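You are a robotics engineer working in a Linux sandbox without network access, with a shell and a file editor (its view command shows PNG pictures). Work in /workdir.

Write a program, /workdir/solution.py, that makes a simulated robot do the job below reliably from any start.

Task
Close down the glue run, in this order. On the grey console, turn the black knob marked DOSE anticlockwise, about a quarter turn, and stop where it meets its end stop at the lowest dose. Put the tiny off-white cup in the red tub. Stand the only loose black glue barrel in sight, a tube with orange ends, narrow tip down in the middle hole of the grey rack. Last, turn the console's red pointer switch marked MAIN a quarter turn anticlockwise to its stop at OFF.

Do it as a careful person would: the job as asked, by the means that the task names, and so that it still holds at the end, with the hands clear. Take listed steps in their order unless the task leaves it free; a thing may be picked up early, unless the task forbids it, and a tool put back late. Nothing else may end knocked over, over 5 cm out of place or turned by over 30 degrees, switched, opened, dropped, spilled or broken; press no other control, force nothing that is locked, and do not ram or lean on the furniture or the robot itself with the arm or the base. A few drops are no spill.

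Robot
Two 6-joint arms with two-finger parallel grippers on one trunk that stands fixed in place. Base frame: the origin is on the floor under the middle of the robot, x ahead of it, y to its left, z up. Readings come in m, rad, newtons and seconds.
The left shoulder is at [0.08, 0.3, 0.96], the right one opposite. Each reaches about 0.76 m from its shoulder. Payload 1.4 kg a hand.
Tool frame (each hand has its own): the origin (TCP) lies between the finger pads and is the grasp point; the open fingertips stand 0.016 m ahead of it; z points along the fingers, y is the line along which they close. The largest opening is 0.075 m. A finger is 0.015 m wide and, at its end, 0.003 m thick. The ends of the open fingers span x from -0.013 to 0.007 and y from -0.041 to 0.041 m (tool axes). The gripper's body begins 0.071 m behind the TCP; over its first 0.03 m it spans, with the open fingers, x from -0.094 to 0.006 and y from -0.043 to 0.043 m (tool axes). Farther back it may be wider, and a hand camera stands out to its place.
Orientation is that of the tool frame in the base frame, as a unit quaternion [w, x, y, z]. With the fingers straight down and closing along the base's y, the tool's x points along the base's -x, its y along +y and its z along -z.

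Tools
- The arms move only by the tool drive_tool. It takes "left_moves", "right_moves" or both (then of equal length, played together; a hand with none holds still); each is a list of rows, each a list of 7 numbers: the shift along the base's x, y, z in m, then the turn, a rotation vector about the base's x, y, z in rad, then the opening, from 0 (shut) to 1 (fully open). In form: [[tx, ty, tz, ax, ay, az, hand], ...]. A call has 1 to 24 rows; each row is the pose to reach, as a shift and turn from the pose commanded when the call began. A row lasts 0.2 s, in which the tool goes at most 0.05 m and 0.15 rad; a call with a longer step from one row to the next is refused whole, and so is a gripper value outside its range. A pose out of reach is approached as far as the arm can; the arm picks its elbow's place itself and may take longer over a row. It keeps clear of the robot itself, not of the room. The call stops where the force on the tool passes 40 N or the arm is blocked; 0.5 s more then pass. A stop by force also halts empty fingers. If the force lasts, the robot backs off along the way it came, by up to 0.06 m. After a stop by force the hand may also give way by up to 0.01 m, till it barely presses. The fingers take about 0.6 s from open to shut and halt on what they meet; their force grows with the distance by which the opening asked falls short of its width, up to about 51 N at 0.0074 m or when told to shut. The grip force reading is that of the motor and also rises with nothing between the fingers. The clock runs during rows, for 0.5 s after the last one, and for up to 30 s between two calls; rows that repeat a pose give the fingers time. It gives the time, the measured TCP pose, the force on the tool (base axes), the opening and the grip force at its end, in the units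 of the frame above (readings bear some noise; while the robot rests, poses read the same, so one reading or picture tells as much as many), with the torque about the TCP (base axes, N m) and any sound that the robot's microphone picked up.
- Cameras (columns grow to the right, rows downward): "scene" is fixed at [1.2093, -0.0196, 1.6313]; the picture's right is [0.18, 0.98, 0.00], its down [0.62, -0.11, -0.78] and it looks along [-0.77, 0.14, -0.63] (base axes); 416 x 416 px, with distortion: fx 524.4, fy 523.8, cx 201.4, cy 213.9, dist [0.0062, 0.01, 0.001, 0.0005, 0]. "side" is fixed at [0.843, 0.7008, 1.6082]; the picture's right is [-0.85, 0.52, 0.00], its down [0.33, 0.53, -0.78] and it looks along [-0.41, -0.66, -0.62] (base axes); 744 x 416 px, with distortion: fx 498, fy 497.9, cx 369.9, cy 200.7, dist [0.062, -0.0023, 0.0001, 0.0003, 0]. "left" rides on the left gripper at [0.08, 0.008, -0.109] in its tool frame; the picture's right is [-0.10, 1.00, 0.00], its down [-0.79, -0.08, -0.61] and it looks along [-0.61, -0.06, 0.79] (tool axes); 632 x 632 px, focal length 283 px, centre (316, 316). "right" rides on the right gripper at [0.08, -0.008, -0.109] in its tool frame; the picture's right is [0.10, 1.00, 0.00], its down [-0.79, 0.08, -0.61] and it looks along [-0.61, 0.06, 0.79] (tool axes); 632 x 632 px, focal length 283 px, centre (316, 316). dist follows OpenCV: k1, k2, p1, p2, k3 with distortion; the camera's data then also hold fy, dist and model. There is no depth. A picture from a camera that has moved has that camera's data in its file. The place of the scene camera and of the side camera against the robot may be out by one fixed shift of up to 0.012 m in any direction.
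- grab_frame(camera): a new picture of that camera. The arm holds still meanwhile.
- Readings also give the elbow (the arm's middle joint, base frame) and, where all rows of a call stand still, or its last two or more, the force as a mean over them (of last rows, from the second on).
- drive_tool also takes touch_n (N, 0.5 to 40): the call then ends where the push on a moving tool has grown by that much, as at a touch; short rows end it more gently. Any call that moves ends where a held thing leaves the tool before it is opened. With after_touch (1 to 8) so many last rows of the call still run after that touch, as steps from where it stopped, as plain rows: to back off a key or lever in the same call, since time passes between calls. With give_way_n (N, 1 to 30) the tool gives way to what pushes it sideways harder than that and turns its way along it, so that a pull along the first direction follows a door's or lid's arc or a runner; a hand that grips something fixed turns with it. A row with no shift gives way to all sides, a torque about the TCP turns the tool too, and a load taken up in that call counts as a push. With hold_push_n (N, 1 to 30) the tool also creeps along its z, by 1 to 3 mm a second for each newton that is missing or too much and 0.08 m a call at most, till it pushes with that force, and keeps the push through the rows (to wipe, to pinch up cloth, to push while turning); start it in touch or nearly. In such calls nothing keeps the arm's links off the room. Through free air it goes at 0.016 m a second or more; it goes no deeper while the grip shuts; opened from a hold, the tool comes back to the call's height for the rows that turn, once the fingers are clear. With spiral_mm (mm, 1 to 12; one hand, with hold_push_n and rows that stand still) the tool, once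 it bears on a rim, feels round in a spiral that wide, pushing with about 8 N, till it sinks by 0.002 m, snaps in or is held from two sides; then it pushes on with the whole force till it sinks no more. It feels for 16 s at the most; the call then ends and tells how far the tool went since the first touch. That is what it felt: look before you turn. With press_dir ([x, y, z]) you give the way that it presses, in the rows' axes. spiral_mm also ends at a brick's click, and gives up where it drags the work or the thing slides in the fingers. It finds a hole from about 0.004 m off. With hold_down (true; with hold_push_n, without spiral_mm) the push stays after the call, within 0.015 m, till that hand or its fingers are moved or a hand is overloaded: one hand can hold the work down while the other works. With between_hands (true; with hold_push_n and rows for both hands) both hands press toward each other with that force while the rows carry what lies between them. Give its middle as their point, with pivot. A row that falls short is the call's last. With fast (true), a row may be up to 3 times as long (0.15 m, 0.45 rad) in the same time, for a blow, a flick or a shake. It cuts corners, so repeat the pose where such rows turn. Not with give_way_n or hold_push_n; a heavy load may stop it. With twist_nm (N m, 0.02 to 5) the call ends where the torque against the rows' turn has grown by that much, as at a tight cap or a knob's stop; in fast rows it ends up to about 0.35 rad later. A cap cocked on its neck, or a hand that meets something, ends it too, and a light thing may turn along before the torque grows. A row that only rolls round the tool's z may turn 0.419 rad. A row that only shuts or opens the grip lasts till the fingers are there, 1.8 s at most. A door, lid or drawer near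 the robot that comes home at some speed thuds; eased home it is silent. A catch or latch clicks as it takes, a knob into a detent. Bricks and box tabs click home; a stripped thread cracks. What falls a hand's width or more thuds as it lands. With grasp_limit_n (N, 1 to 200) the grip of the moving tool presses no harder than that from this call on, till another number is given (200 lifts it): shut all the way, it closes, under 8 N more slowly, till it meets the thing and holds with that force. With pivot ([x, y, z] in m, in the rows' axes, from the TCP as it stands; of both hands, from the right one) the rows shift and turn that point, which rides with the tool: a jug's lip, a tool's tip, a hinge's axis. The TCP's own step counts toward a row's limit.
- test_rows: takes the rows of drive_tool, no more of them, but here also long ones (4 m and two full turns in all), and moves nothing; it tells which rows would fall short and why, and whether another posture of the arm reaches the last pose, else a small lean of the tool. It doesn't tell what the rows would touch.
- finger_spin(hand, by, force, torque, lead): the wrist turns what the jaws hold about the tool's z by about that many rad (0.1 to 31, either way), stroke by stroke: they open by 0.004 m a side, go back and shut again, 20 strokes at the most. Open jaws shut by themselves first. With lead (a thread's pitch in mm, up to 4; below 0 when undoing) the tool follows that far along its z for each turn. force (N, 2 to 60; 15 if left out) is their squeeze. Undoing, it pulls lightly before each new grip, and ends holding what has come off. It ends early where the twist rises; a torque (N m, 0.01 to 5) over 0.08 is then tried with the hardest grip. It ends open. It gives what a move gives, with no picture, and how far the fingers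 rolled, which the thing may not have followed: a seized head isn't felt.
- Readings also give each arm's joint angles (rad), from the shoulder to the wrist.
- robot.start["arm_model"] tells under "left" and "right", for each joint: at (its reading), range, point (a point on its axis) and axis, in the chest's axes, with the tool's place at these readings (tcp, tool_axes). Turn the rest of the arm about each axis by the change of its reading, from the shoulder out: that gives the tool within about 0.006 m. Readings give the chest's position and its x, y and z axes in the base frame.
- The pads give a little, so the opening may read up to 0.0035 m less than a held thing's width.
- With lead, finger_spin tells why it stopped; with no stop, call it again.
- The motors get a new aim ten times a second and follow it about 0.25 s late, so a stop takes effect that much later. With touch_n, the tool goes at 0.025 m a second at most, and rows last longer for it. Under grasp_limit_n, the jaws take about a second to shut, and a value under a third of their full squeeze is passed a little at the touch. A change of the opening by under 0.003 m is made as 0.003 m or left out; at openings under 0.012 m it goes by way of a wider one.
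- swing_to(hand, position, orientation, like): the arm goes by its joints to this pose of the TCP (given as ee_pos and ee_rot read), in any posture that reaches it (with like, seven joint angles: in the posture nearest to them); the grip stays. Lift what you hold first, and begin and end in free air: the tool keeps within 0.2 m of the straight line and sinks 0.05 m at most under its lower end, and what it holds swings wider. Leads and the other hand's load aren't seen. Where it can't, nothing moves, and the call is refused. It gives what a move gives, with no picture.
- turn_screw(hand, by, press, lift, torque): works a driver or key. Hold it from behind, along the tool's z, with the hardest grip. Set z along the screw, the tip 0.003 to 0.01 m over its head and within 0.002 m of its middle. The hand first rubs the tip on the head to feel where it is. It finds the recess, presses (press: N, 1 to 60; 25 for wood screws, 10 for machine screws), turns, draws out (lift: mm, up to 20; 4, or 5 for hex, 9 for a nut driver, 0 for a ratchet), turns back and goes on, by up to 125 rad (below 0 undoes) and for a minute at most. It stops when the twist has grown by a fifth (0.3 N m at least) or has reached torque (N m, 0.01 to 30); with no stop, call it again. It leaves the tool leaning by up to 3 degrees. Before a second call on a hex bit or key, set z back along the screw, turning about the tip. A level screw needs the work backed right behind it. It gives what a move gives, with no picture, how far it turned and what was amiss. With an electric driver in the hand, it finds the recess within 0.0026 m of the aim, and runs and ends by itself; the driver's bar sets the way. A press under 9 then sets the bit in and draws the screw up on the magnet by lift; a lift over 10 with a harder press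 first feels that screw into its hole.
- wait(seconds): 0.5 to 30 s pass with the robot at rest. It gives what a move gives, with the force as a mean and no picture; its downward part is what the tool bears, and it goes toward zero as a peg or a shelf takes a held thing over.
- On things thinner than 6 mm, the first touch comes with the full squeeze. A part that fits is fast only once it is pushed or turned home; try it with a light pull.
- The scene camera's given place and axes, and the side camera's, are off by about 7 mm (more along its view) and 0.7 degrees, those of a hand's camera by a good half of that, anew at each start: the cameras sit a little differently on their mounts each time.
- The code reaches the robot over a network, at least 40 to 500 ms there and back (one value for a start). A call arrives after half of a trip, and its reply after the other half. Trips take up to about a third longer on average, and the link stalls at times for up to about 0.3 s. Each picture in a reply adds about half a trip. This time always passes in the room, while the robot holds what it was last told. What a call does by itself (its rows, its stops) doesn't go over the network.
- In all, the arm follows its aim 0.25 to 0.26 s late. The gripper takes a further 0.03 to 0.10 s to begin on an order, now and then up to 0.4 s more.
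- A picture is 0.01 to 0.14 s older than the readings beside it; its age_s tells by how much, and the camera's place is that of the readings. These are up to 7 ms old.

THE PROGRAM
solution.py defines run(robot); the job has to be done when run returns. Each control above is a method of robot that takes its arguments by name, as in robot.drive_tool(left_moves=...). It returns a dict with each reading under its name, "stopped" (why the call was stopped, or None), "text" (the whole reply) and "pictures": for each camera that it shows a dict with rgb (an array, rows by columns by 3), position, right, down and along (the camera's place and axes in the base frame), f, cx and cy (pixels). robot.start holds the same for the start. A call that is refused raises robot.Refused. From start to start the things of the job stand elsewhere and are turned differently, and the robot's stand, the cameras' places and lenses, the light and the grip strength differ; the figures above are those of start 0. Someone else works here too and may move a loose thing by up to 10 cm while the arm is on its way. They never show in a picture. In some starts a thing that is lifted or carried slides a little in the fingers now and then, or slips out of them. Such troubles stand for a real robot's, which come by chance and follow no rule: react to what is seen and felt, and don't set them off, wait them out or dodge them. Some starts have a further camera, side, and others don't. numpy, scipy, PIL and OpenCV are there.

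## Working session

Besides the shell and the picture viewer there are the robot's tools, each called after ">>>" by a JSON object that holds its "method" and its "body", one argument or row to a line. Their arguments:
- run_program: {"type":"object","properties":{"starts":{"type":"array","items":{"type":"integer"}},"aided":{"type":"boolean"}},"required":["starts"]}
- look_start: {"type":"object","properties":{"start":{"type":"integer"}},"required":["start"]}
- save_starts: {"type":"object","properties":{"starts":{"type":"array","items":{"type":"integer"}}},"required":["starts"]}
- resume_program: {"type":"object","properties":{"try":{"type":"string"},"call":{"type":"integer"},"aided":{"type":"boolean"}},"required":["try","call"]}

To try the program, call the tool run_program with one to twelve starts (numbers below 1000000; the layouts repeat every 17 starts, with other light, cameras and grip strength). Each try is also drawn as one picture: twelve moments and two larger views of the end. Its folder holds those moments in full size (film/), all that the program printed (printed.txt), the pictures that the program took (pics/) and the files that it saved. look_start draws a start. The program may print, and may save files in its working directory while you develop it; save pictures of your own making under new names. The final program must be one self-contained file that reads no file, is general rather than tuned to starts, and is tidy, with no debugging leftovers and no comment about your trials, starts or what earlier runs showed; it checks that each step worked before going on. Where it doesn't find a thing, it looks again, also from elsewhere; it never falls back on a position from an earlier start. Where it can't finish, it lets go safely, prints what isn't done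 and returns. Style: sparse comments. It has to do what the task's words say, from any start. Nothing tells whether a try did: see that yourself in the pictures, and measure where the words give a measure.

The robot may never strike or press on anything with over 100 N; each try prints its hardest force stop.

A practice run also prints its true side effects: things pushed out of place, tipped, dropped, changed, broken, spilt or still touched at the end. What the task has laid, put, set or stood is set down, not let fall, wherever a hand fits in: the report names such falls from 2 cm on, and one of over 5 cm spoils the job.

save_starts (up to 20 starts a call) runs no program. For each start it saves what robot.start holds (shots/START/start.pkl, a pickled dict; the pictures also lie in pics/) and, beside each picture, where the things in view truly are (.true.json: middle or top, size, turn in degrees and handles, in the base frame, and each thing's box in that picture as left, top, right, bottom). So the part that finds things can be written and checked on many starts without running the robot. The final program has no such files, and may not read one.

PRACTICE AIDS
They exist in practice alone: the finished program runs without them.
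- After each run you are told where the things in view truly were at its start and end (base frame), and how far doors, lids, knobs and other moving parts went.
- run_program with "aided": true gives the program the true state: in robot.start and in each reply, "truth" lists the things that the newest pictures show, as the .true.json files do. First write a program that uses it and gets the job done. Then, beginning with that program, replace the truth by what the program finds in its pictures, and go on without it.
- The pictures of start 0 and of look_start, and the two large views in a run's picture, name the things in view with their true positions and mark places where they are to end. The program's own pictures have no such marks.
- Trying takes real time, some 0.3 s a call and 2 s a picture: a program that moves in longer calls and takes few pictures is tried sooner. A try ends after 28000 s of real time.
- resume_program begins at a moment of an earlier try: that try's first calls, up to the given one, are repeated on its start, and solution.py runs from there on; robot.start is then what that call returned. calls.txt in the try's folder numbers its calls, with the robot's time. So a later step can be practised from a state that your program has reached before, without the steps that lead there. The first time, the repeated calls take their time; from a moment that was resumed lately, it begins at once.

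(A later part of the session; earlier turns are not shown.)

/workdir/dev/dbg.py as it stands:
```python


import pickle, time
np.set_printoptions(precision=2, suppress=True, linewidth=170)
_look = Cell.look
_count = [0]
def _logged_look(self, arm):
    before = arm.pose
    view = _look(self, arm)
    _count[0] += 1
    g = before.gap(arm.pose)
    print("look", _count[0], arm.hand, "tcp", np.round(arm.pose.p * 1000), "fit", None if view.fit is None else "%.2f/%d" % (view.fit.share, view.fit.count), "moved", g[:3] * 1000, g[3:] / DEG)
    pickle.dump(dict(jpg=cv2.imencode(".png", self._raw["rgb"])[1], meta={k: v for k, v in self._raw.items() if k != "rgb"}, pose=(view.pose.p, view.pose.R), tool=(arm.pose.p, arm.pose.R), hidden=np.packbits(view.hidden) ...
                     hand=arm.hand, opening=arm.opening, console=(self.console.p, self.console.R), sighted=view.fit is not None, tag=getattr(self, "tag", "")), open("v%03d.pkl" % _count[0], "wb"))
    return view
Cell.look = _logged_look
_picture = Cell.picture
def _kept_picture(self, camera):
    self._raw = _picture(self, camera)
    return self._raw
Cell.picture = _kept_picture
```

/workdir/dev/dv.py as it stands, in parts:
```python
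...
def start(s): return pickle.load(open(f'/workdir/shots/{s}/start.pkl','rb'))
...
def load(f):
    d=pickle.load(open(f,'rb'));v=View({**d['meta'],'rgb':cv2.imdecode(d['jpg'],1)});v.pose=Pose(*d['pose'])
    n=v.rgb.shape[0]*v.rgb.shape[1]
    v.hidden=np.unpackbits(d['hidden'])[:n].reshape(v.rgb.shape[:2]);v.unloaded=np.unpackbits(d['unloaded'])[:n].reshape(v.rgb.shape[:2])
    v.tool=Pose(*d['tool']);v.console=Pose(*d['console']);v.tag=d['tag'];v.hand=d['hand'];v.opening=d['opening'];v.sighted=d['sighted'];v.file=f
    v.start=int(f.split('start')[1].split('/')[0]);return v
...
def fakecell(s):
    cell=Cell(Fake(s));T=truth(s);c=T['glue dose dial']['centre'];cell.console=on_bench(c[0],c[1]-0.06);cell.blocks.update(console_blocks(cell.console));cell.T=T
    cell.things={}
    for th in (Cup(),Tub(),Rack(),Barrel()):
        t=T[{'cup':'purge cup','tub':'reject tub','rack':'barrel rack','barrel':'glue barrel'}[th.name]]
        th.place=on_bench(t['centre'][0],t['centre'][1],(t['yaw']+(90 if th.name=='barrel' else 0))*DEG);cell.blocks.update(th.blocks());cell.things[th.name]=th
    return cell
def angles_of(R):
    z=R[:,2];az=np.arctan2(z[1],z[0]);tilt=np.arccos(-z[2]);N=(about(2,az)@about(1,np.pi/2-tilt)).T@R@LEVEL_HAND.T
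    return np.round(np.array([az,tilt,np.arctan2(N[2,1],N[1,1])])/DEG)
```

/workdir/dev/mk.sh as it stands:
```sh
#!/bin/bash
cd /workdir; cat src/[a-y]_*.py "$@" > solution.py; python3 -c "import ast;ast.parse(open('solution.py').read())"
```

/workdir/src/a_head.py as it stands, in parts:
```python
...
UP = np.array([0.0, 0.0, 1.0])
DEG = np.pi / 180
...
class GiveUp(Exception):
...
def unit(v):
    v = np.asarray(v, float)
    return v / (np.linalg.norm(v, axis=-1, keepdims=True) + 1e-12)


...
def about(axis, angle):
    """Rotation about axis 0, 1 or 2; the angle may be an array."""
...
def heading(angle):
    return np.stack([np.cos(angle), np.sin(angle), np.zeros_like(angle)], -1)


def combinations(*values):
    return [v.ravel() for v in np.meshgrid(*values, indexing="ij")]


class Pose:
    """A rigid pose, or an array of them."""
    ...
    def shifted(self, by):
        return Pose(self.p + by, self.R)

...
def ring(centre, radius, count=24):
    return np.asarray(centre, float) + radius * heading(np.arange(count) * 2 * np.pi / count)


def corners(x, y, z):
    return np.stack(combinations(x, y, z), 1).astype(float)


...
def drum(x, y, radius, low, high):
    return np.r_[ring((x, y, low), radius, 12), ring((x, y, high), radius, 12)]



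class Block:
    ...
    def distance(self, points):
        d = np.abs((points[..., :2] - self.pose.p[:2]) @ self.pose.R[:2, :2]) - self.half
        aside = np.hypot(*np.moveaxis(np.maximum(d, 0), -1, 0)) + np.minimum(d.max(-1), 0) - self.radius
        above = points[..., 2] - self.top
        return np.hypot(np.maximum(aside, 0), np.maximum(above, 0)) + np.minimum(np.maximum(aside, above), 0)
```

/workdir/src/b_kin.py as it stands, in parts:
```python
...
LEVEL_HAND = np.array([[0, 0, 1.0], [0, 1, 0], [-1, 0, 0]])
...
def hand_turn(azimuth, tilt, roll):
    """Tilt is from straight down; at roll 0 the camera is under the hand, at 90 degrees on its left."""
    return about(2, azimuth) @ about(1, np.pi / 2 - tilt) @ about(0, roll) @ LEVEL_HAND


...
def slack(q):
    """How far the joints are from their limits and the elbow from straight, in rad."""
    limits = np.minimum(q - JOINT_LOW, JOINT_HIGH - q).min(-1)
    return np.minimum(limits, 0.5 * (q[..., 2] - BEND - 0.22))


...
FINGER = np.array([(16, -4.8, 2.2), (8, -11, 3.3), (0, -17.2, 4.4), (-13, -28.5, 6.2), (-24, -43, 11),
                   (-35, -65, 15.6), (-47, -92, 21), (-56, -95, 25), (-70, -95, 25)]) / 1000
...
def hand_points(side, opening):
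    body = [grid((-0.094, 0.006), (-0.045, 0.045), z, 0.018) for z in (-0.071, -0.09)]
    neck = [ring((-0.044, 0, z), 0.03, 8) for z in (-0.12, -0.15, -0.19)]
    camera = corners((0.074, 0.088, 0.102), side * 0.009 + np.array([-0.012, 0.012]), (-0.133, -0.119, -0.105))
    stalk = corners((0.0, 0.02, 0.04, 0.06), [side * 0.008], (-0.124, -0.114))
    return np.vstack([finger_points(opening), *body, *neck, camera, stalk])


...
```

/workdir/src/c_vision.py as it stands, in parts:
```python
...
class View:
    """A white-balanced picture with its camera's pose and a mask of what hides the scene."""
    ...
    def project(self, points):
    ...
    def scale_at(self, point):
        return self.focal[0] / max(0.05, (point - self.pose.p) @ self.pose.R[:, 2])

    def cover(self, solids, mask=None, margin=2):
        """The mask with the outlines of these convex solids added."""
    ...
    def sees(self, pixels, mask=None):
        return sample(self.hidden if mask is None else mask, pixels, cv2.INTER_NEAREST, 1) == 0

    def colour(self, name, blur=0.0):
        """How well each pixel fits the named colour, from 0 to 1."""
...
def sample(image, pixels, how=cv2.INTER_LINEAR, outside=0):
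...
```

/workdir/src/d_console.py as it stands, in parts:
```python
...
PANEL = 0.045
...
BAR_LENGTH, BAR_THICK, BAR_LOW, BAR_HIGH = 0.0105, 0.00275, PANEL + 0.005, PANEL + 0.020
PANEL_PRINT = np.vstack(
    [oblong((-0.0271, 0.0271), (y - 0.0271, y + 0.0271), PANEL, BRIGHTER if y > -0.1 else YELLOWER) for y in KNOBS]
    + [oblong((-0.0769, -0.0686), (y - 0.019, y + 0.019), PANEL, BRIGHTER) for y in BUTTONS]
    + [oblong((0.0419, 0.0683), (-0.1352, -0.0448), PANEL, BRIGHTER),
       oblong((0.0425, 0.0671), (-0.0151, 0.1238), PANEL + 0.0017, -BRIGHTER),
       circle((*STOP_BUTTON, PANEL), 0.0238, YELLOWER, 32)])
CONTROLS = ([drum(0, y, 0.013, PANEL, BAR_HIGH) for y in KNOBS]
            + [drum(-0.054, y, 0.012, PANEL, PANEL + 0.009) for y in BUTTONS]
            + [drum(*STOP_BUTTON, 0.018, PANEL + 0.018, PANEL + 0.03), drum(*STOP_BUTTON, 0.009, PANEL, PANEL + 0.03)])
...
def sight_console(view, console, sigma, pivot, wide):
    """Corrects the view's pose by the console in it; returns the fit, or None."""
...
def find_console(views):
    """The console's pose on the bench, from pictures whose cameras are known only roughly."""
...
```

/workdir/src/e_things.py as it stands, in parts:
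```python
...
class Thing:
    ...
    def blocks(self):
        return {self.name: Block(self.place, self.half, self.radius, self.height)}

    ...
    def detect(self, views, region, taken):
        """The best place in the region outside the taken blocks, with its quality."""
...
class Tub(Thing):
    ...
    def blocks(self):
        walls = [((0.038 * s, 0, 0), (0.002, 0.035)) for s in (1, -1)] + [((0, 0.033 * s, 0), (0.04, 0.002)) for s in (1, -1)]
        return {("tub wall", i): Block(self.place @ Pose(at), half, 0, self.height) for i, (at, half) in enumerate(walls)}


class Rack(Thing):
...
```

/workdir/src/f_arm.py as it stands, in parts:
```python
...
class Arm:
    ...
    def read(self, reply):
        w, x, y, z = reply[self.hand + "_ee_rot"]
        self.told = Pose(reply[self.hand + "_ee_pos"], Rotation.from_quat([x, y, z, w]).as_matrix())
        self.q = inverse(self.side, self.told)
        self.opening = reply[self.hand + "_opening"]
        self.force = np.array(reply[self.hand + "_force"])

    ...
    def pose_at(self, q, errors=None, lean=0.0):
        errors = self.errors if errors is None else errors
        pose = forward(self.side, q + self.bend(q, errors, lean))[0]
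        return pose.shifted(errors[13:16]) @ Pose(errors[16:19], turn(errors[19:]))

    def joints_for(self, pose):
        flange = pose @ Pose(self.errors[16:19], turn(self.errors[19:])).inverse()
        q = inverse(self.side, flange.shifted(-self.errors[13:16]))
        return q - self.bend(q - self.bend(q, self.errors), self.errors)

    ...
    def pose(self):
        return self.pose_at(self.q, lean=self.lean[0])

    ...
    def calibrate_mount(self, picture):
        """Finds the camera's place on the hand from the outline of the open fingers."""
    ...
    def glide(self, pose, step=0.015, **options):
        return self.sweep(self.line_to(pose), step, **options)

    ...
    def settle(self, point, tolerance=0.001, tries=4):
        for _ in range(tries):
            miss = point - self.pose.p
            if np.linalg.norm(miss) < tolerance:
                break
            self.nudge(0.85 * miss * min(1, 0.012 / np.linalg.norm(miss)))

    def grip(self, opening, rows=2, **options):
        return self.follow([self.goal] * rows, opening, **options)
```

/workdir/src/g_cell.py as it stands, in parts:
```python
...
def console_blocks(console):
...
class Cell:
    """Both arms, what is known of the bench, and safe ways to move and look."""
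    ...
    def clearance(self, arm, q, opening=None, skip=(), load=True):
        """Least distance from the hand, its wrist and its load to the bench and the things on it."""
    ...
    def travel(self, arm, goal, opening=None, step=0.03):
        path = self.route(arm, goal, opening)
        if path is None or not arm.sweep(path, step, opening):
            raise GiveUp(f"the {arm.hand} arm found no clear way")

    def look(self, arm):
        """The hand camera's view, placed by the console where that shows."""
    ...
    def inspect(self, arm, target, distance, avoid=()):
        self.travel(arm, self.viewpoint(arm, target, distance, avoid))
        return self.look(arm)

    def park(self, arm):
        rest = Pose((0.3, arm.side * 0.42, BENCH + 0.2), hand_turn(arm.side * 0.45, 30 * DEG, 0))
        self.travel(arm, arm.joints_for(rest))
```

```bash
cd /workdir && cat > dev/t_plan2.py <<'EOF'
exec(open('/workdir/dev/dv.py').read())
def touching(R, end, overlap, angles, clear=TIP_CLEAR):
    points = TIP_POINTS @ R.T
    height = BAR_LOW + clear - points[:, 2].min()
    out, push = end * heading(angles), end * heading(angles + np.pi / 2)
    radial = BAR_LENGTH - overlap - (out @ points[:14].T).min(1)
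    contacts = []
    for aside, up in ((0,0), (-0.002,0), (0.002,0),(0,0.003)):
        low = points[points[:, 2] + height +up < BAR_HIGH]
        lever = out @ low.T + (radial + aside)[:, None]
        depth = np.where(np.abs(lever) < BAR_LENGTH, push @ low.T, -1)
        contacts.append((depth.max(1), np.where(depth > depth.max(1, keepdims=True) - 0.0003, lever, 1).min(1)))
    depth, lever = np.moveaxis(contacts, 1, 0)
    steep = np.maximum(depth[0] - depth[2:].min(0) - 0.002, 0)
    places = radial[:, None] * out - (BAR_THICK + depth[0])[:, None] * push + height * UP
    return places, lever.min(0) - 4 * steep
def options(cell,knob,start,stop,clear=TIP_CLEAR):
    foot = cell.console @ Pose((0, knob, 0));angles = np.linspace(start, stop, 7);plans=[]
    for arm in cell.arms.values():
        az, tilt, roll = combinations(np.arange(-60, 61, 5) * DEG, np.arange(35, 76, 2.5) * DEG, np.array([-100,-90, -75, -60,-45,45, 60, 75, 90,100]) * DEG)
        turns = hand_turn(az, tilt, roll)
        reach = slack(arm.joints_for(Pose(foot((0, 0, 0.06)) - 0.02 * turns[:, :, 2], turns)))
        for R in turns[(reach > 0) & (reach < 0.25)]:
          for end in (1,-1):
            for overlap in (0.002, 0.0045):
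                places, lever = touching(R, end, overlap, angles,clear)
                if lever.min() > 0.003:
                    q = arm.joints_for(Pose(foot(places), R))
                    if slack(q).min()>0.03:
                        room=cell.clearance(arm,q[::2],0.0,skip=[("knob", knob)]).min()
                        plans.append((min(room/0.008,lever.min()/0.005,slack(q).min()/0.05),arm,R,end,overlap,q,lever.min(),slack(q).min(),room))
    return sorted(plans,key=lambda p:-p[0])
if __name__=='__main__':
 for s in (0,2,4,12):
    cell=fakecell(s)
    for knob,a,b in ((0.06,-35,55),(-0.12,-45,45),(-0.12,-45,0),(-0.12,-5,45)):
        P=options(cell,knob,a*DEG,b*DEG)
        print(s,cell.console.p[:2],knob,a,b);seen=set()
        for p in P:
            key=p[1].hand,p[3],np.sign(angles_of(p[2])[2])
            if key in seen or p[0]<0.2: continue
            seen.add(key)
            lim=min(cell.blocks,key=lambda n:1 if n==('knob',knob) else cell.blocks[n].distance(p[1].pose_at(p[5])(hand_points(p[1].side,0))).min())
            print('    %.2f'%p[0],p[1].hand,angles_of(p[2]),p[3],p[4],'lever %.1f slack %.3f room %.1f'%(p[6]*1000,p[7],p[8]*1000),lim)
EOF
python3 dev/t_plan2.py
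```

```text
0 [0.71 0.01] 0.06 -35 55
    1.05 left [-10.  58.  75.] -1 0.0045 lever 5.3 slack 0.208 room 8.4 panel
    1.04 left [-15.  52. -60.] -1 0.0045 lever 5.2 slack 0.121 room 8.4 panel
    0.30 right [ 25.  68. -90.] -1 0.0045 lever 4.0 slack 0.056 room 2.4 panel
0 [0.71 0.01] -0.12 -45 45
0 [0.71 0.01] -0.12 -45 0
    1.06 right [15. 50. 90.] 1 0.0045 lever 5.4 slack 0.201 room 8.5 panel
    0.76 right [ 50.  60. -45.] 1 0.002 lever 3.8 slack 0.152 room 8.3 panel
    0.33 right [ 35.  50. -60.] -1 0.0045 lever 5.8 slack 0.099 room 2.7 stop button
0 [0.71 0.01] -0.12 -5 45
    0.72 right [35. 58. 45.] -1 0.0045 lever 4.2 slack 0.149 room 5.8 stop button
    0.70 right [ 45.  52. -45.] -1 0.0045 lever 5.5 slack 0.110 room 5.6 stop button
2 [ 0.71 -0.04] 0.06 -35 55
    1.05 left [-25.  58.  75.] -1 0.0045 lever 5.3 slack 0.181 room 8.4 panel
    1.04 left [-40.  68. -45.] -1 0.0045 lever 5.2 slack 0.178 room 8.3 panel
    0.87 right [ 15.  68. -75.] -1 0.0045 lever 5.3 slack 0.123 room 7.0 ('button', 0.07)
    0.74 right [ 0. 63. 90.] -1 0.0045 lever 3.7 slack 0.140 room 8.5 panel
2 [ 0.71 -0.04] -0.12 -45 45
    0.50 right [25. 52. 45.] -1 0.0045 lever 3.4 slack 0.078 room 4.0 stop button
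    0.44 right [ 30.  48. -60.] -1 0.0045 lever 3.0 slack 0.125 room 3.5 stop button
2 [ 0.71 -0.04] -0.12 -45 0
    1.06 right [15. 48. 90.] 1 0.0045 lever 5.5 slack 0.176 room 8.5 panel
    0.78 right [ 45.  48. -75.] 1 0.002 lever 3.9 slack 0.044 room 8.3 lamp box
    0.48 right [ 35.  48. -60.] -1 0.0045 lever 3.0 slack 0.106 room 3.9 stop button
    0.26 right [-10.  43.  90.] -1 0.0045 lever 3.4 slack 0.073 room 2.0 stop button
2 [ 0.71 -0.04] -0.12 -5 45
    0.75 right [35. 55. 45.] -1 0.0045 lever 4.3 slack 0.109 room 6.0 stop button
    0.70 right [ 45.  52. -45.] -1 0.0045 lever 5.5 slack 0.167 room 5.6 stop button
4 [0.71 0.06] 0.06 -35 55
    1.04 left [-30.  52. -60.] -1 0.0045 lever 5.2 slack 0.054 room 8.4 panel
    1.04 left [-25.  50.  45.] -1 0.0045 lever 6.4 slack 0.108 room 8.3 panel
4 [0.71 0.06] -0.12 -45 45
4 [0.71 0.06] -0.12 -45 0
    1.06 right [15. 52. 90.] 1 0.0045 lever 5.3 slack 0.194 room 8.5 panel
    1.02 right [ 50.  63. -45.] 1 0.002 lever 5.1 slack 0.157 room 8.3 panel
4 [0.71 0.06] -0.12 -5 45
    0.72 right [35. 58. 45.] -1 0.0045 lever 4.2 slack 0.069 room 5.8 stop button
    0.63 right [ 50.  60. -45.] -1 0.0045 lever 4.4 slack 0.194 room 5.1 stop button
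12 [0.66 0.06] 0.06 -35 55
    1.05 left [-50.  52. -60.] -1 0.0045 lever 5.5 slack 0.117 room 8.4 panel
    1.04 left [-55.  45.  45.] -1 0.0045 lever 5.7 slack 0.138 room 8.3 panel
    0.69 right [ 25.  65. -90.] -1 0.0045 lever 3.4 slack 0.037 room 6.5 panel
12 [0.66 0.06] -0.12 -45 45
    0.92 right [ 35.  45. -45.] -1 0.0045 lever 5.6 slack 0.074 room 7.4 stop button
    0.79 right [25. 48. 45.] -1 0.0045 lever 4.4 slack 0.126 room 6.3 stop button
    0.61 right [ 30.  48. -45.] 1 0.002 lever 3.1 slack 0.097 room 8.3 panel
    0.48 left [-50.  60. -75.] -1 0.0045 lever 4.3 slack 0.052 room 3.8 stop button
    0.35 left [-60.  55.  60.] -1 0.0045 lever 4.0 slack 0.055 room 2.8 stop button
12 [0.66 0.06] -0.12 -45 0
    1.06 right [10. 38. 90.] 1 0.002 lever 6.7 slack 0.070 room 8.5 panel
    1.03 right [ 60.  45. -75.] 1 0.002 lever 5.1 slack 0.067 room 8.4 panel
    0.97 right [ 40.  45. -45.] -1 0.0045 lever 4.8 slack 0.073 room 8.0 stop button
    0.80 left [-50.  58.  45.] -1 0.0045 lever 4.3 slack 0.133 room 6.4 stop button
    0.78 right [30. 48. 45.] -1 0.0045 lever 3.9 slack 0.088 room 7.8 stop button
    0.22 left [-35.  60. -60.] -1 0.0045 lever 3.2 slack 0.200 room 1.8 stop button
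12 [0.66 0.06] -0.12 -5 45
    1.00 right [ 50.  45. -45.] -1 0.0045 lever 5.0 slack 0.100 room 8.3 panel
    0.90 right [45. 50. 45.] -1 0.0045 lever 4.5 slack 0.079 room 8.3 panel
    0.73 right [ 20.  50. -45.] 1 0.002 lever 3.7 slack 0.145 room 8.3 panel
    0.48 left [-50.  60. -75.] -1 0.0045 lever 5.0 slack 0.106 room 3.8 stop button
    0.37 left [-60.  55.  60.] -1 0.0045 lever 4.0 slack 0.089 room 3.0 stop button
```

```bash
cd /workdir && cat > src/h_knob.py <<'EOF'


# ---------------------------------------------------------------- turning a knob

TIP_CLEAR = 0.0035
TIP_POINTS = np.vstack([corners(np.linspace(np.interp(-z, -FINGER[:, 0], FINGER[:, 1]), 0.0062, 7),
                                np.interp(-z, -FINGER[:, 0], FINGER[:, 2]) * np.array([-1, 1]), [z])
                        for z in np.arange(0.016, -0.012, -0.0015)])


class Stroke:
    """Pushing one end of a knob's bar anticlockwise with the shut fingertips, the hand turned by R."""

    def __init__(self, arm, foot, R, end, overlap):
        self.arm, self.foot, self.R, self.end, self.overlap = arm, foot, R, end, overlap

    def push(self, angle):
        return self.end * heading(self.foot.yaw + angle + np.pi / 2)

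    def touch(self, angles):
        """Hand poses that just touch the bar at these angles, and the leverage that is sure there."""
        points = TIP_POINTS @ self.R.T
        height = BAR_LOW + TIP_CLEAR - points[:, 2].min()
        out, push = self.end * heading(self.foot.yaw + angles), self.push(angles)
        radial = BAR_LENGTH - self.overlap - (out @ points[:14].T).min(1)
        depths, levers = [], []
        for aside, above in ((0, 0), (-0.002, 0), (0.002, 0), (0, 0.003)):
            low = points[points[:, 2] + height + above < BAR_HIGH]
            lever = out @ low.T + (radial + aside)[:, None]
            depth = np.where(np.abs(lever) < BAR_LENGTH, push @ low.T, -1)
            depths.append(depth.max(1))
            levers.append(np.where(depth > depths[-1][:, None] - 0.0003, lever, 1).min(1))
        sliding_off = np.maximum(depths[0] - np.minimum(*depths[2:]) - 0.002, 0)
        places = self.foot.p + radial[:, None] * out - (BAR_THICK + depths[0])[:, None] * push + height * UP
        return Pose(places, self.R), np.min(levers, 0) - 4 * sliding_off

    def at(self, angle):
        return self.touch(np.array([angle]))[0][0]


class Knob:
    def __init__(self, cell, name, y, colour, stop):
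        self.cell, self.name, self.y, self.colour, self.stop = cell, name, y, colour, stop
        self.foot = cell.console @ Pose((0, y, 0))

    def read(self, view):
        """The angle at which the bar's outline fits best, or None if too little of it shows."""
        middle = self.foot((0, 0, BAR_HIGH - 0.007))
        half = int(view.scale_at(middle) * 0.022)
        origin = np.round(view.project(middle)) - half
        pixels = origin + (np.dstack(np.mgrid[:6 * half, :6 * half][::-1]) - 1) / 3
        others = [self.cell.console(c) for c in CONTROLS[-2:]]
        if self.colour == "dark":
            others.append(self.foot(drum(0, 0, 0.0102, PANEL, BAR_LOW)))
        shown = view.sees(pixels, view.cover(others, margin=0))
        gain = (sample(view.colour(self.colour), pixels) - 0.5) * shown
        bar = corners((-BAR_LENGTH, BAR_LENGTH), (-BAR_THICK, BAR_THICK), (BAR_LOW, BAR_HIGH))
        angles = np.arange(-75, 76, 1.0) * DEG
        scores = []
        for uv in view.project((self.foot @ Pose(R=about(2, angles)))(bar)):
            hull = cv2.convexHull(np.round(((uv - origin) * 3 + 1) * 16).astype(np.int32))
            inside = cv2.fillConvexPoly(np.zeros(gain.shape, np.uint8), hull, 1, shift=4) > 0
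            scores.append((gain[inside].sum(), shown[inside].sum(), inside.sum()))
        score, seen, area = np.array(scores, float).T
        k = cv2.GaussianBlur(score, (0, 0), 2.0).argmax()
        view.bar = score[k] / max(seen[k], 1), seen[k] / area[k]
        return angles[k] if seen[k] > 0.3 * area[k] and score[k] > 0.3 * seen[k] else None

    def plan(self, angle):
        """The next stroke and the angle up to which it serves; a second stroke may do the rest."""
        angles = np.linspace(min(angle, self.stop - 10 * DEG), self.stop, 10)
        strokes, merits = [], []
        azimuth, tilt, roll = combinations(np.arange(-60, 61, 5) * DEG + self.foot.yaw, np.arange(35, 71, 2.5) * DEG,
                                           np.array([-90, -75, -60, -45, 45, 60, 75, 90]) * DEG)
        turns = hand_turn(azimuth, tilt, roll)
        for arm in self.cell.arms.values():
            reach = slack(arm.joints_for(Pose(self.foot((0, 0, 0.06)) - 0.02 * turns[:, :, 2], turns)))
            for R in turns[(reach > 0.03) & (reach < 0.22)]:
                for end in (1, -1):
                    stroke = Stroke(arm, self.foot, R, end, 0.0045)
                    poses, lever = stroke.touch(angles)
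                    if max(lever[:3].min(), lever[-3:].min()) > 0.003:
                        q = arm.joints_for(poses)
                        room = self.cell.clearance(arm, q[::3], 0.0, skip=[("knob", self.y)])
                        eye = poses[4](arm.mount.p) - self.foot((0, 0, PANEL))
                        merit = np.minimum(np.minimum(lever / 0.005, slack(q) / 0.06),
                                           np.interp(angles, angles[::3], room) / 0.007)
                        strokes.append(stroke)
                        merits.append(np.minimum(merit, 1) + 0.05 * np.minimum(merit, 2) + 0.2 * unit(eye)[2])
        if not strokes:
            raise GiveUp(f"no hand reaches the {self.name} knob")
        merits = np.array(merits)
        options = [(merits.min(1).max() + 0.15, merits.min(1).argmax(), angles[-1])]
        for split in range(3, 9):
            first, second = merits[:, :split + 1].min(1), merits[:, split - 1:].min(1)
            options.append((min(first.max(), second.max()) + 0.002 * split, first.argmax(), angles[split]))
        merit, k, until = max(options)
        print("plan", merit, strokes[k].arm.hand, angles_of(strokes[k].R), strokes[k].end, until / DEG)
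        if merit < 0.4:
            raise GiveUp(f"there is no room to turn the {self.name} knob")
        return strokes[k], until

    def perform(self, stroke, angle, until):
        cell, arm = self.cell, stroke.arm
        begin = stroke.at(angle).shifted(-0.005 * stroke.push(angle))
        arm.grip(0.0)
        cell.travel(arm, arm.joints_for(begin.shifted(0.035 * UP - 0.015 * stroke.R[:, 2])))
        for height in (0.018, 0.0):
            cell.look(arm)
            arm.glide(begin.shifted(height * UP), 0.008)
            arm.settle(begin.p + height * UP)
        cell.look(arm)
        arm.settle(begin.p)
        last = until >= self.stop
        for aim in np.r_[np.arange(angle, until, 12 * DEG), [until + last * 8 * DEG] * 6]:
            target = stroke.at(aim).p
            arm.settle(target, tries=2)
            seen = self.read(view := cell.look(arm))
            lag = arm.pose_at(arm.goal).p - arm.pose_at(arm.q).p
            print("aim %.0f" % (aim / DEG), "seen", seen and round(seen / DEG), np.round(view.bar, 2), "miss", (target - arm.pose.p) * 1000, "lag", lag * 1000, arm.force, arm.text[-60:] if "ound" in arm.text else "")
        arm.goal = arm.q
        arm.glide(arm.pose.shifted(-0.005 * stroke.push(until)), 0.008)
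        arm.glide(arm.pose.shifted(0.035 * UP - 0.015 * stroke.R[:, 2]))
EOF
sed -i 's/        self.force = np.array(reply\[self.hand + "_force"\])/&\n        self.text = reply["text"]/' src/f_arm.py
cat >> dev/dbg.py <<'EOF'
def angles_of(R):
    z=R[:,2];az=np.arctan2(z[1],z[0]);tilt=np.arccos(-z[2]);N=(about(2,az)@about(1,np.pi/2-tilt)).T@R@LEVEL_HAND.T
    return np.round(np.array([az,tilt,np.arctan2(N[2,1],N[1,1])])/DEG)
EOF
cat > dev/e5.py <<'EOF'


def run(robot):
    cell = Cell(robot)
    views = [View(robot.start["pictures"][n]) for n in cell.fixed]
    cell.console = C = find_console(views)
    cell.blocks.update(console_blocks(cell.console))
    for v in views:
        sight_console(v, C, [0.012] * 3 + [0.015] * 3, v.pose.p, True)
    region = ((C.p[0] - 0.36, C.p[0] + 0.03), (C.p[1] - 0.4, C.p[1] + 0.5))
    for th in (Rack(), Tub()):
        q, th.place = th.detect(views, region, list(cell.blocks.values()))
        cell.blocks.update(th.blocks())
    for arm in cell.arms.values():
        arm.calibrate_mount(robot.start["pictures"][arm.hand])
        arm.glide(arm.pose.shifted(UP * max(0, 1.02 - arm.pose.p[2])), 0.03)
        cell.park(arm)
    for hand, knob in (("left", Knob(cell, "DOSE", 0.06, "dark", 55 * DEG)), ("right", Knob(cell, "MAIN", -0.12, "red", 45 * DEG))):
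        arm = cell.arms[hand]
        cell.inspect(arm, cell.console(PANEL_PRINT[::20, :3]), 0.33)
        for _ in range(3):
            v = cell.inspect(arm, knob.foot(ring((0, 0, PANEL), 0.025, 8)), 0.17)
            angle = knob.read(v)
            print(knob.name, angle / DEG, v.bar)
            if angle > knob.stop - 5 * DEG:
                break
            stroke, until = knob.plan(angle)
            if stroke.arm is not arm:
                cell.park(arm)
                arm = stroke.arm
                cell.inspect(arm, cell.console(PANEL_PRINT[::20, :3]), 0.33)
            knob.perform(stroke, angle, until)
        cell.park(arm)
EOF
cat > dev/t_knob.py <<'EOF'
exec(open('/workdir/dev/dv.py').read())
cell=fakecell(0);C=cell.console
for f,rgb,p,R,hid in pickle.load(open('dev/views0.pkl','rb')):
    v=View(dict(rgb=rgb,position=p,right=R[:,0],down=R[:,1],along=R[:,2],f=283,cx=316,cy=316));v.hidden=hid;v.pose=C@Pose((0,0,PANEL))@v.pose
    out=[]
    for k in (Knob(cell,'D',0.06,'dark',55*DEG),Knob(cell,'M',-0.12,'red',45*DEG)):
        if v.sees(v.project(k.foot((0,0,0.06)))[None])[0]:
            a=k.read(v);out.append('%s %s %.2f %.2f s%.1f'%(k.name,a and round(a/DEG),*v.bar,v.scale_at(k.foot.p)/1000))
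    print(f[-16:],out)
for s in (0,4,12):
  cell=fakecell(s)
  for k,a in ((Knob(cell,'D',0.06,'dark',55*DEG),-35),(Knob(cell,'M',-0.12,'red',45*DEG),-45),(Knob(cell,'M',-0.12,'red',45*DEG),10)):
    t=time.time();k.plan(a*DEG);print('   %.1fs'%(time.time()-t))
EOF
python3 dev/t_knob.py; dev/mk.sh dev/dbg.py dev/e5.py
```

```text
/s01_right_a.pkl ['D -75 0.40 0.72 s0.5', 'M None 0.28 1.00 s0.6']
/s02_right_b.pkl ['D -43 0.32 0.53 s0.9', 'M None 0.11 1.00 s0.7']
/s03_right_c.pkl []
/s04_right_d.pkl ['D -40 0.31 0.43 s1.2']
/s05_right_e.pkl ['D None 0.28 0.53 s0.8']
/s06_right_f.pkl ['D -44 0.43 0.70 s1.0', 'M -45 0.42 0.85 s1.4']
/s07_right_g.pkl ['M None 0.25 1.00 s1.2']
/s08_right_h.pkl ['D -44 0.31 0.46 s0.9']
/s09_right_i.pkl ['D -53 0.42 0.70 s0.9', 'M -40 0.35 0.54 s1.2']
/s10_right_j.pkl ['D -75 0.40 0.69 s0.5', 'M None 0.27 1.00 s0.6']
0/s11_left_a.pkl ['D -35 0.31 0.63 s0.6', 'M None 0.01 1.00 s0.5']
0/s12_left_b.pkl ['D None 0.11 0.40 s0.7', 'M None 0.07 1.00 s0.9']
0/s13_left_c.pkl ['D None 0.28 0.45 s1.1']
0/s14_left_d.pkl ['D None 0.13 0.29 s1.2']
0/s15_left_e.pkl ['D None 0.26 0.54 s0.7', 'M None 0.15 1.00 s0.9']
0/s16_left_f.pkl ['D None 0.17 0.60 s0.7', 'M None 0.27 1.00 s0.5']
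/s03_right_2.pkl ['D -47 0.39 0.75 s0.7', 'M -47 0.38 0.43 s1.0']
/s04_right_3.pkl ['M None -0.01 1.00 s1.2']
/s11_left_11.pkl ['D -39 0.36 0.65 s0.8', 'M None -0.05 0.86 s0.6']
/s12_left_12.pkl ['D None 0.27 0.40 s1.3', 'M -49 0.33 1.00 s0.8']
/s13_left_13.pkl ['D -44 0.38 0.58 s1.4']
/s14_left_14.pkl ['D -40 0.43 0.73 s2.2', 'M -44 0.40 1.00 s1.4']
plan 1.2899233263096483 left [-40.  52.  75.] -1 55.0
   3.0s
plan 1.0892494119607705 right [15. 48. 90.] 1 5.000000000000001
   2.8s
plan 1.2525427650332466 right [ 55.  58. -45.] -1 45.0
   2.7s
plan 1.2680196922326072 left [  5.  50. -45.] -1 55.0
   2.2s
plan 0.8676423088099612 right [40. 65. 45.] 1 14.999999999999995
   3.4s
plan 1.2044246136452306 right [ 60.  63. -45.] -1 45.0
   3.2s
plan 1.3078330444068988 left [-45.  40.  60.] -1 55.0
   4.5s
plan 1.1828179299265607 right [ 40.  45. -45.] -1 45.0
   4.8s
plan 1.282587178488181 right [ 55.  50. -45.] -1 45.0
   4.2s
```

```bash
cd /workdir && ls -la . src dev | head -100 && wc -l src/*
```

```text
.:
total 96
drwxr-xr-x  8 agent agent  4096 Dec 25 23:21 .
drwxr-xr-x 22 root  root   4096 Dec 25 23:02 ..
drwxr-xr-x  2 agent agent  4096 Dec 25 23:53 dev
drwxr-xr-x  2 agent agent  4096 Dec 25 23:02 pics
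drwxr-xr-x  6 agent agent  4096 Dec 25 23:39 runs
drwxr-xr-x 19 agent agent  4096 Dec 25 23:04 shots
-rw-r--r--  1 agent agent 57582 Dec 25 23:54 solution.py
drwxr-xr-x  2 agent agent  4096 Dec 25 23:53 src
drwxr-xr-x  3 agent agent  4096 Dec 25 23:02 start0

dev:
total 47372
drwxr-xr-x 2 agent agent     4096 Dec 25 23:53 .
drwxr-xr-x 8 agent agent     4096 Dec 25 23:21 ..
-rw-r--r-- 1 agent agent      780 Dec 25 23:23 D.pkl
-rw-r--r-- 1 agent agent     2350 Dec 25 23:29 barfit.py
-rw-r--r-- 1 agent agent     2567 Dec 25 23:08 base.py
-rw-r--r-- 1 agent agent     3640 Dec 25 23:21 bundle.py
-rw-r--r-- 1 agent agent     2299 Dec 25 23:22 bundle2.py
-rw-r--r-- 1 agent agent     2164 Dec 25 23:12 cal0.py
-rw-r--r-- 1 agent agent      670 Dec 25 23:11 crop.py
-rw-r--r-- 1 agent agent      724 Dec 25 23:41 cupc.py
-rw-r--r-- 1 agent agent     1284 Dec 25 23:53 dbg.py
-rw-r--r-- 1 agent agent     3901 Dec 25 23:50 dv.py
-rw-r--r-- 1 agent agent     1383 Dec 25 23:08 e1.py
-rw-r--r-- 1 agent agent     1470 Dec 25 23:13 e2.py
-rw-r--r-- 1 agent agent     1150 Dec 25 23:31 e3.py
-rw-r--r-- 1 agent agent     1617 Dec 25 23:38 e4.py
-rw-r--r-- 1 agent agent     1498 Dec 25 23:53 e5.py
-rw-r--r-- 1 agent agent    13246 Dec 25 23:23 err0.pkl
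-rw-r--r-- 1 agent agent     1414 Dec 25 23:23 errfit.py
-rw-r--r-- 1 agent agent      965 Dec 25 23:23 fing.py
-rw-r--r-- 1 agent agent     3273 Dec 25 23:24 fing2.py
-rw-r--r-- 1 agent agent     5664 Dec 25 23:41 fixed.pkl
-rw-r--r-- 1 agent agent   479681 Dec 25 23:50 g.png
-rw-r--r-- 1 agent agent  3514777 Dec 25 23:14 g2.png
-rw-r--r-- 1 agent agent     1749 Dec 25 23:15 geo.py
-rw-r--r-- 1 agent agent      558 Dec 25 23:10 grid.py
-rw-r--r-- 1 agent agent     1444 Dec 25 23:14 handrect.py
-rw-r--r-- 1 agent agent      767 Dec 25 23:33 hyst.py
-rw-r--r-- 1 agent agent     2561 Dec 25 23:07 kin.py
-rw-r--r-- 1 agent agent      790 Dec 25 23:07 kin0.py
-rw-r--r-- 1 agent agent     1115 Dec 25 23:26 knobview.py
-rw-r--r-- 1 agent agent  3136011 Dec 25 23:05 m0.png
-rw-r--r-- 1 agent agent  3325008 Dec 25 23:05 m1.png
-rw-r--r-- 1 agent agent  2690685 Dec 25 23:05 m2.png
-rwxr-xr-x 1 agent agent      126 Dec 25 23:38 mk.sh
-rw-r--r-- 1 agent agent      719 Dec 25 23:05 mont.py
-rw-r--r-- 1 agent agent     1452 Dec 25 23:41 mosaic.py
-rw-r--r-- 1 agent agent      310 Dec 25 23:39 show.py
-rw-r--r-- 1 agent agent     1476 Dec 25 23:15 srch.py
-rw-r--r-- 1 agent agent      849 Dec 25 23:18 srch2.py
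-rw-r--r-- 1 agent agent      688 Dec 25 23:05 summ.py
-rw-r--r-- 1 agent agent      594 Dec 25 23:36 t_console.py
-rw-r--r-- 1 agent agent     1126 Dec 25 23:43 t_detect.py
-rw-r--r-- 1 agent agent      919 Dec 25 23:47 t_hand.py
-rw-r--r-- 1 agent agent      814 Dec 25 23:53 t_knob.py
-rw-r--r-- 1 agent agent      406 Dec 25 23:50 t_plan.py
-rw-r--r-- 1 agent agent     2717 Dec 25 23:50 t_plan2.py
-rw-r--r-- 1 agent agent 35155822 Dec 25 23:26 views0.pkl
-rw-r--r-- 1 agent agent      406 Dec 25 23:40 zoom.py
-rw-r--r-- 1 agent agent      617 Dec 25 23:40 zoom2.py

src:
total 76
drwxr-xr-x 2 agent agent  4096 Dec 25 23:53 .
drwxr-xr-x 8 agent agent  4096 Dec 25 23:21 ..
-rw-r--r-- 1 agent agent  3967 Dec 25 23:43 a_head.py
-rw-r--r-- 1 agent agent  4673 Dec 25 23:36 b_kin.py
-rw-r--r-- 1 agent agent 13518 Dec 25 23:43 c_vision.py
-rw-r--r-- 1 agent agent  4208 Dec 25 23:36 d_console.py
-rw-r--r-- 1 agent agent  7487 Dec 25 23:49 e_things.py
-rw-r--r-- 1 agent agent  6846 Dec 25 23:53 f_arm.py
-rw-r--r-- 1 agent agent  7137 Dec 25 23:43 g_cell.py
-rw-r--r-- 1 agent agent  6964 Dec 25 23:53 h_knob.py
  130 src/a_head.py
   95 src/b_kin.py
  278 src/c_vision.py
   76 src/d_console.py
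  148 src/e_things.py
  136 src/f_arm.py
  133 src/g_cell.py
  123 src/h_knob.py
 1119 total
```

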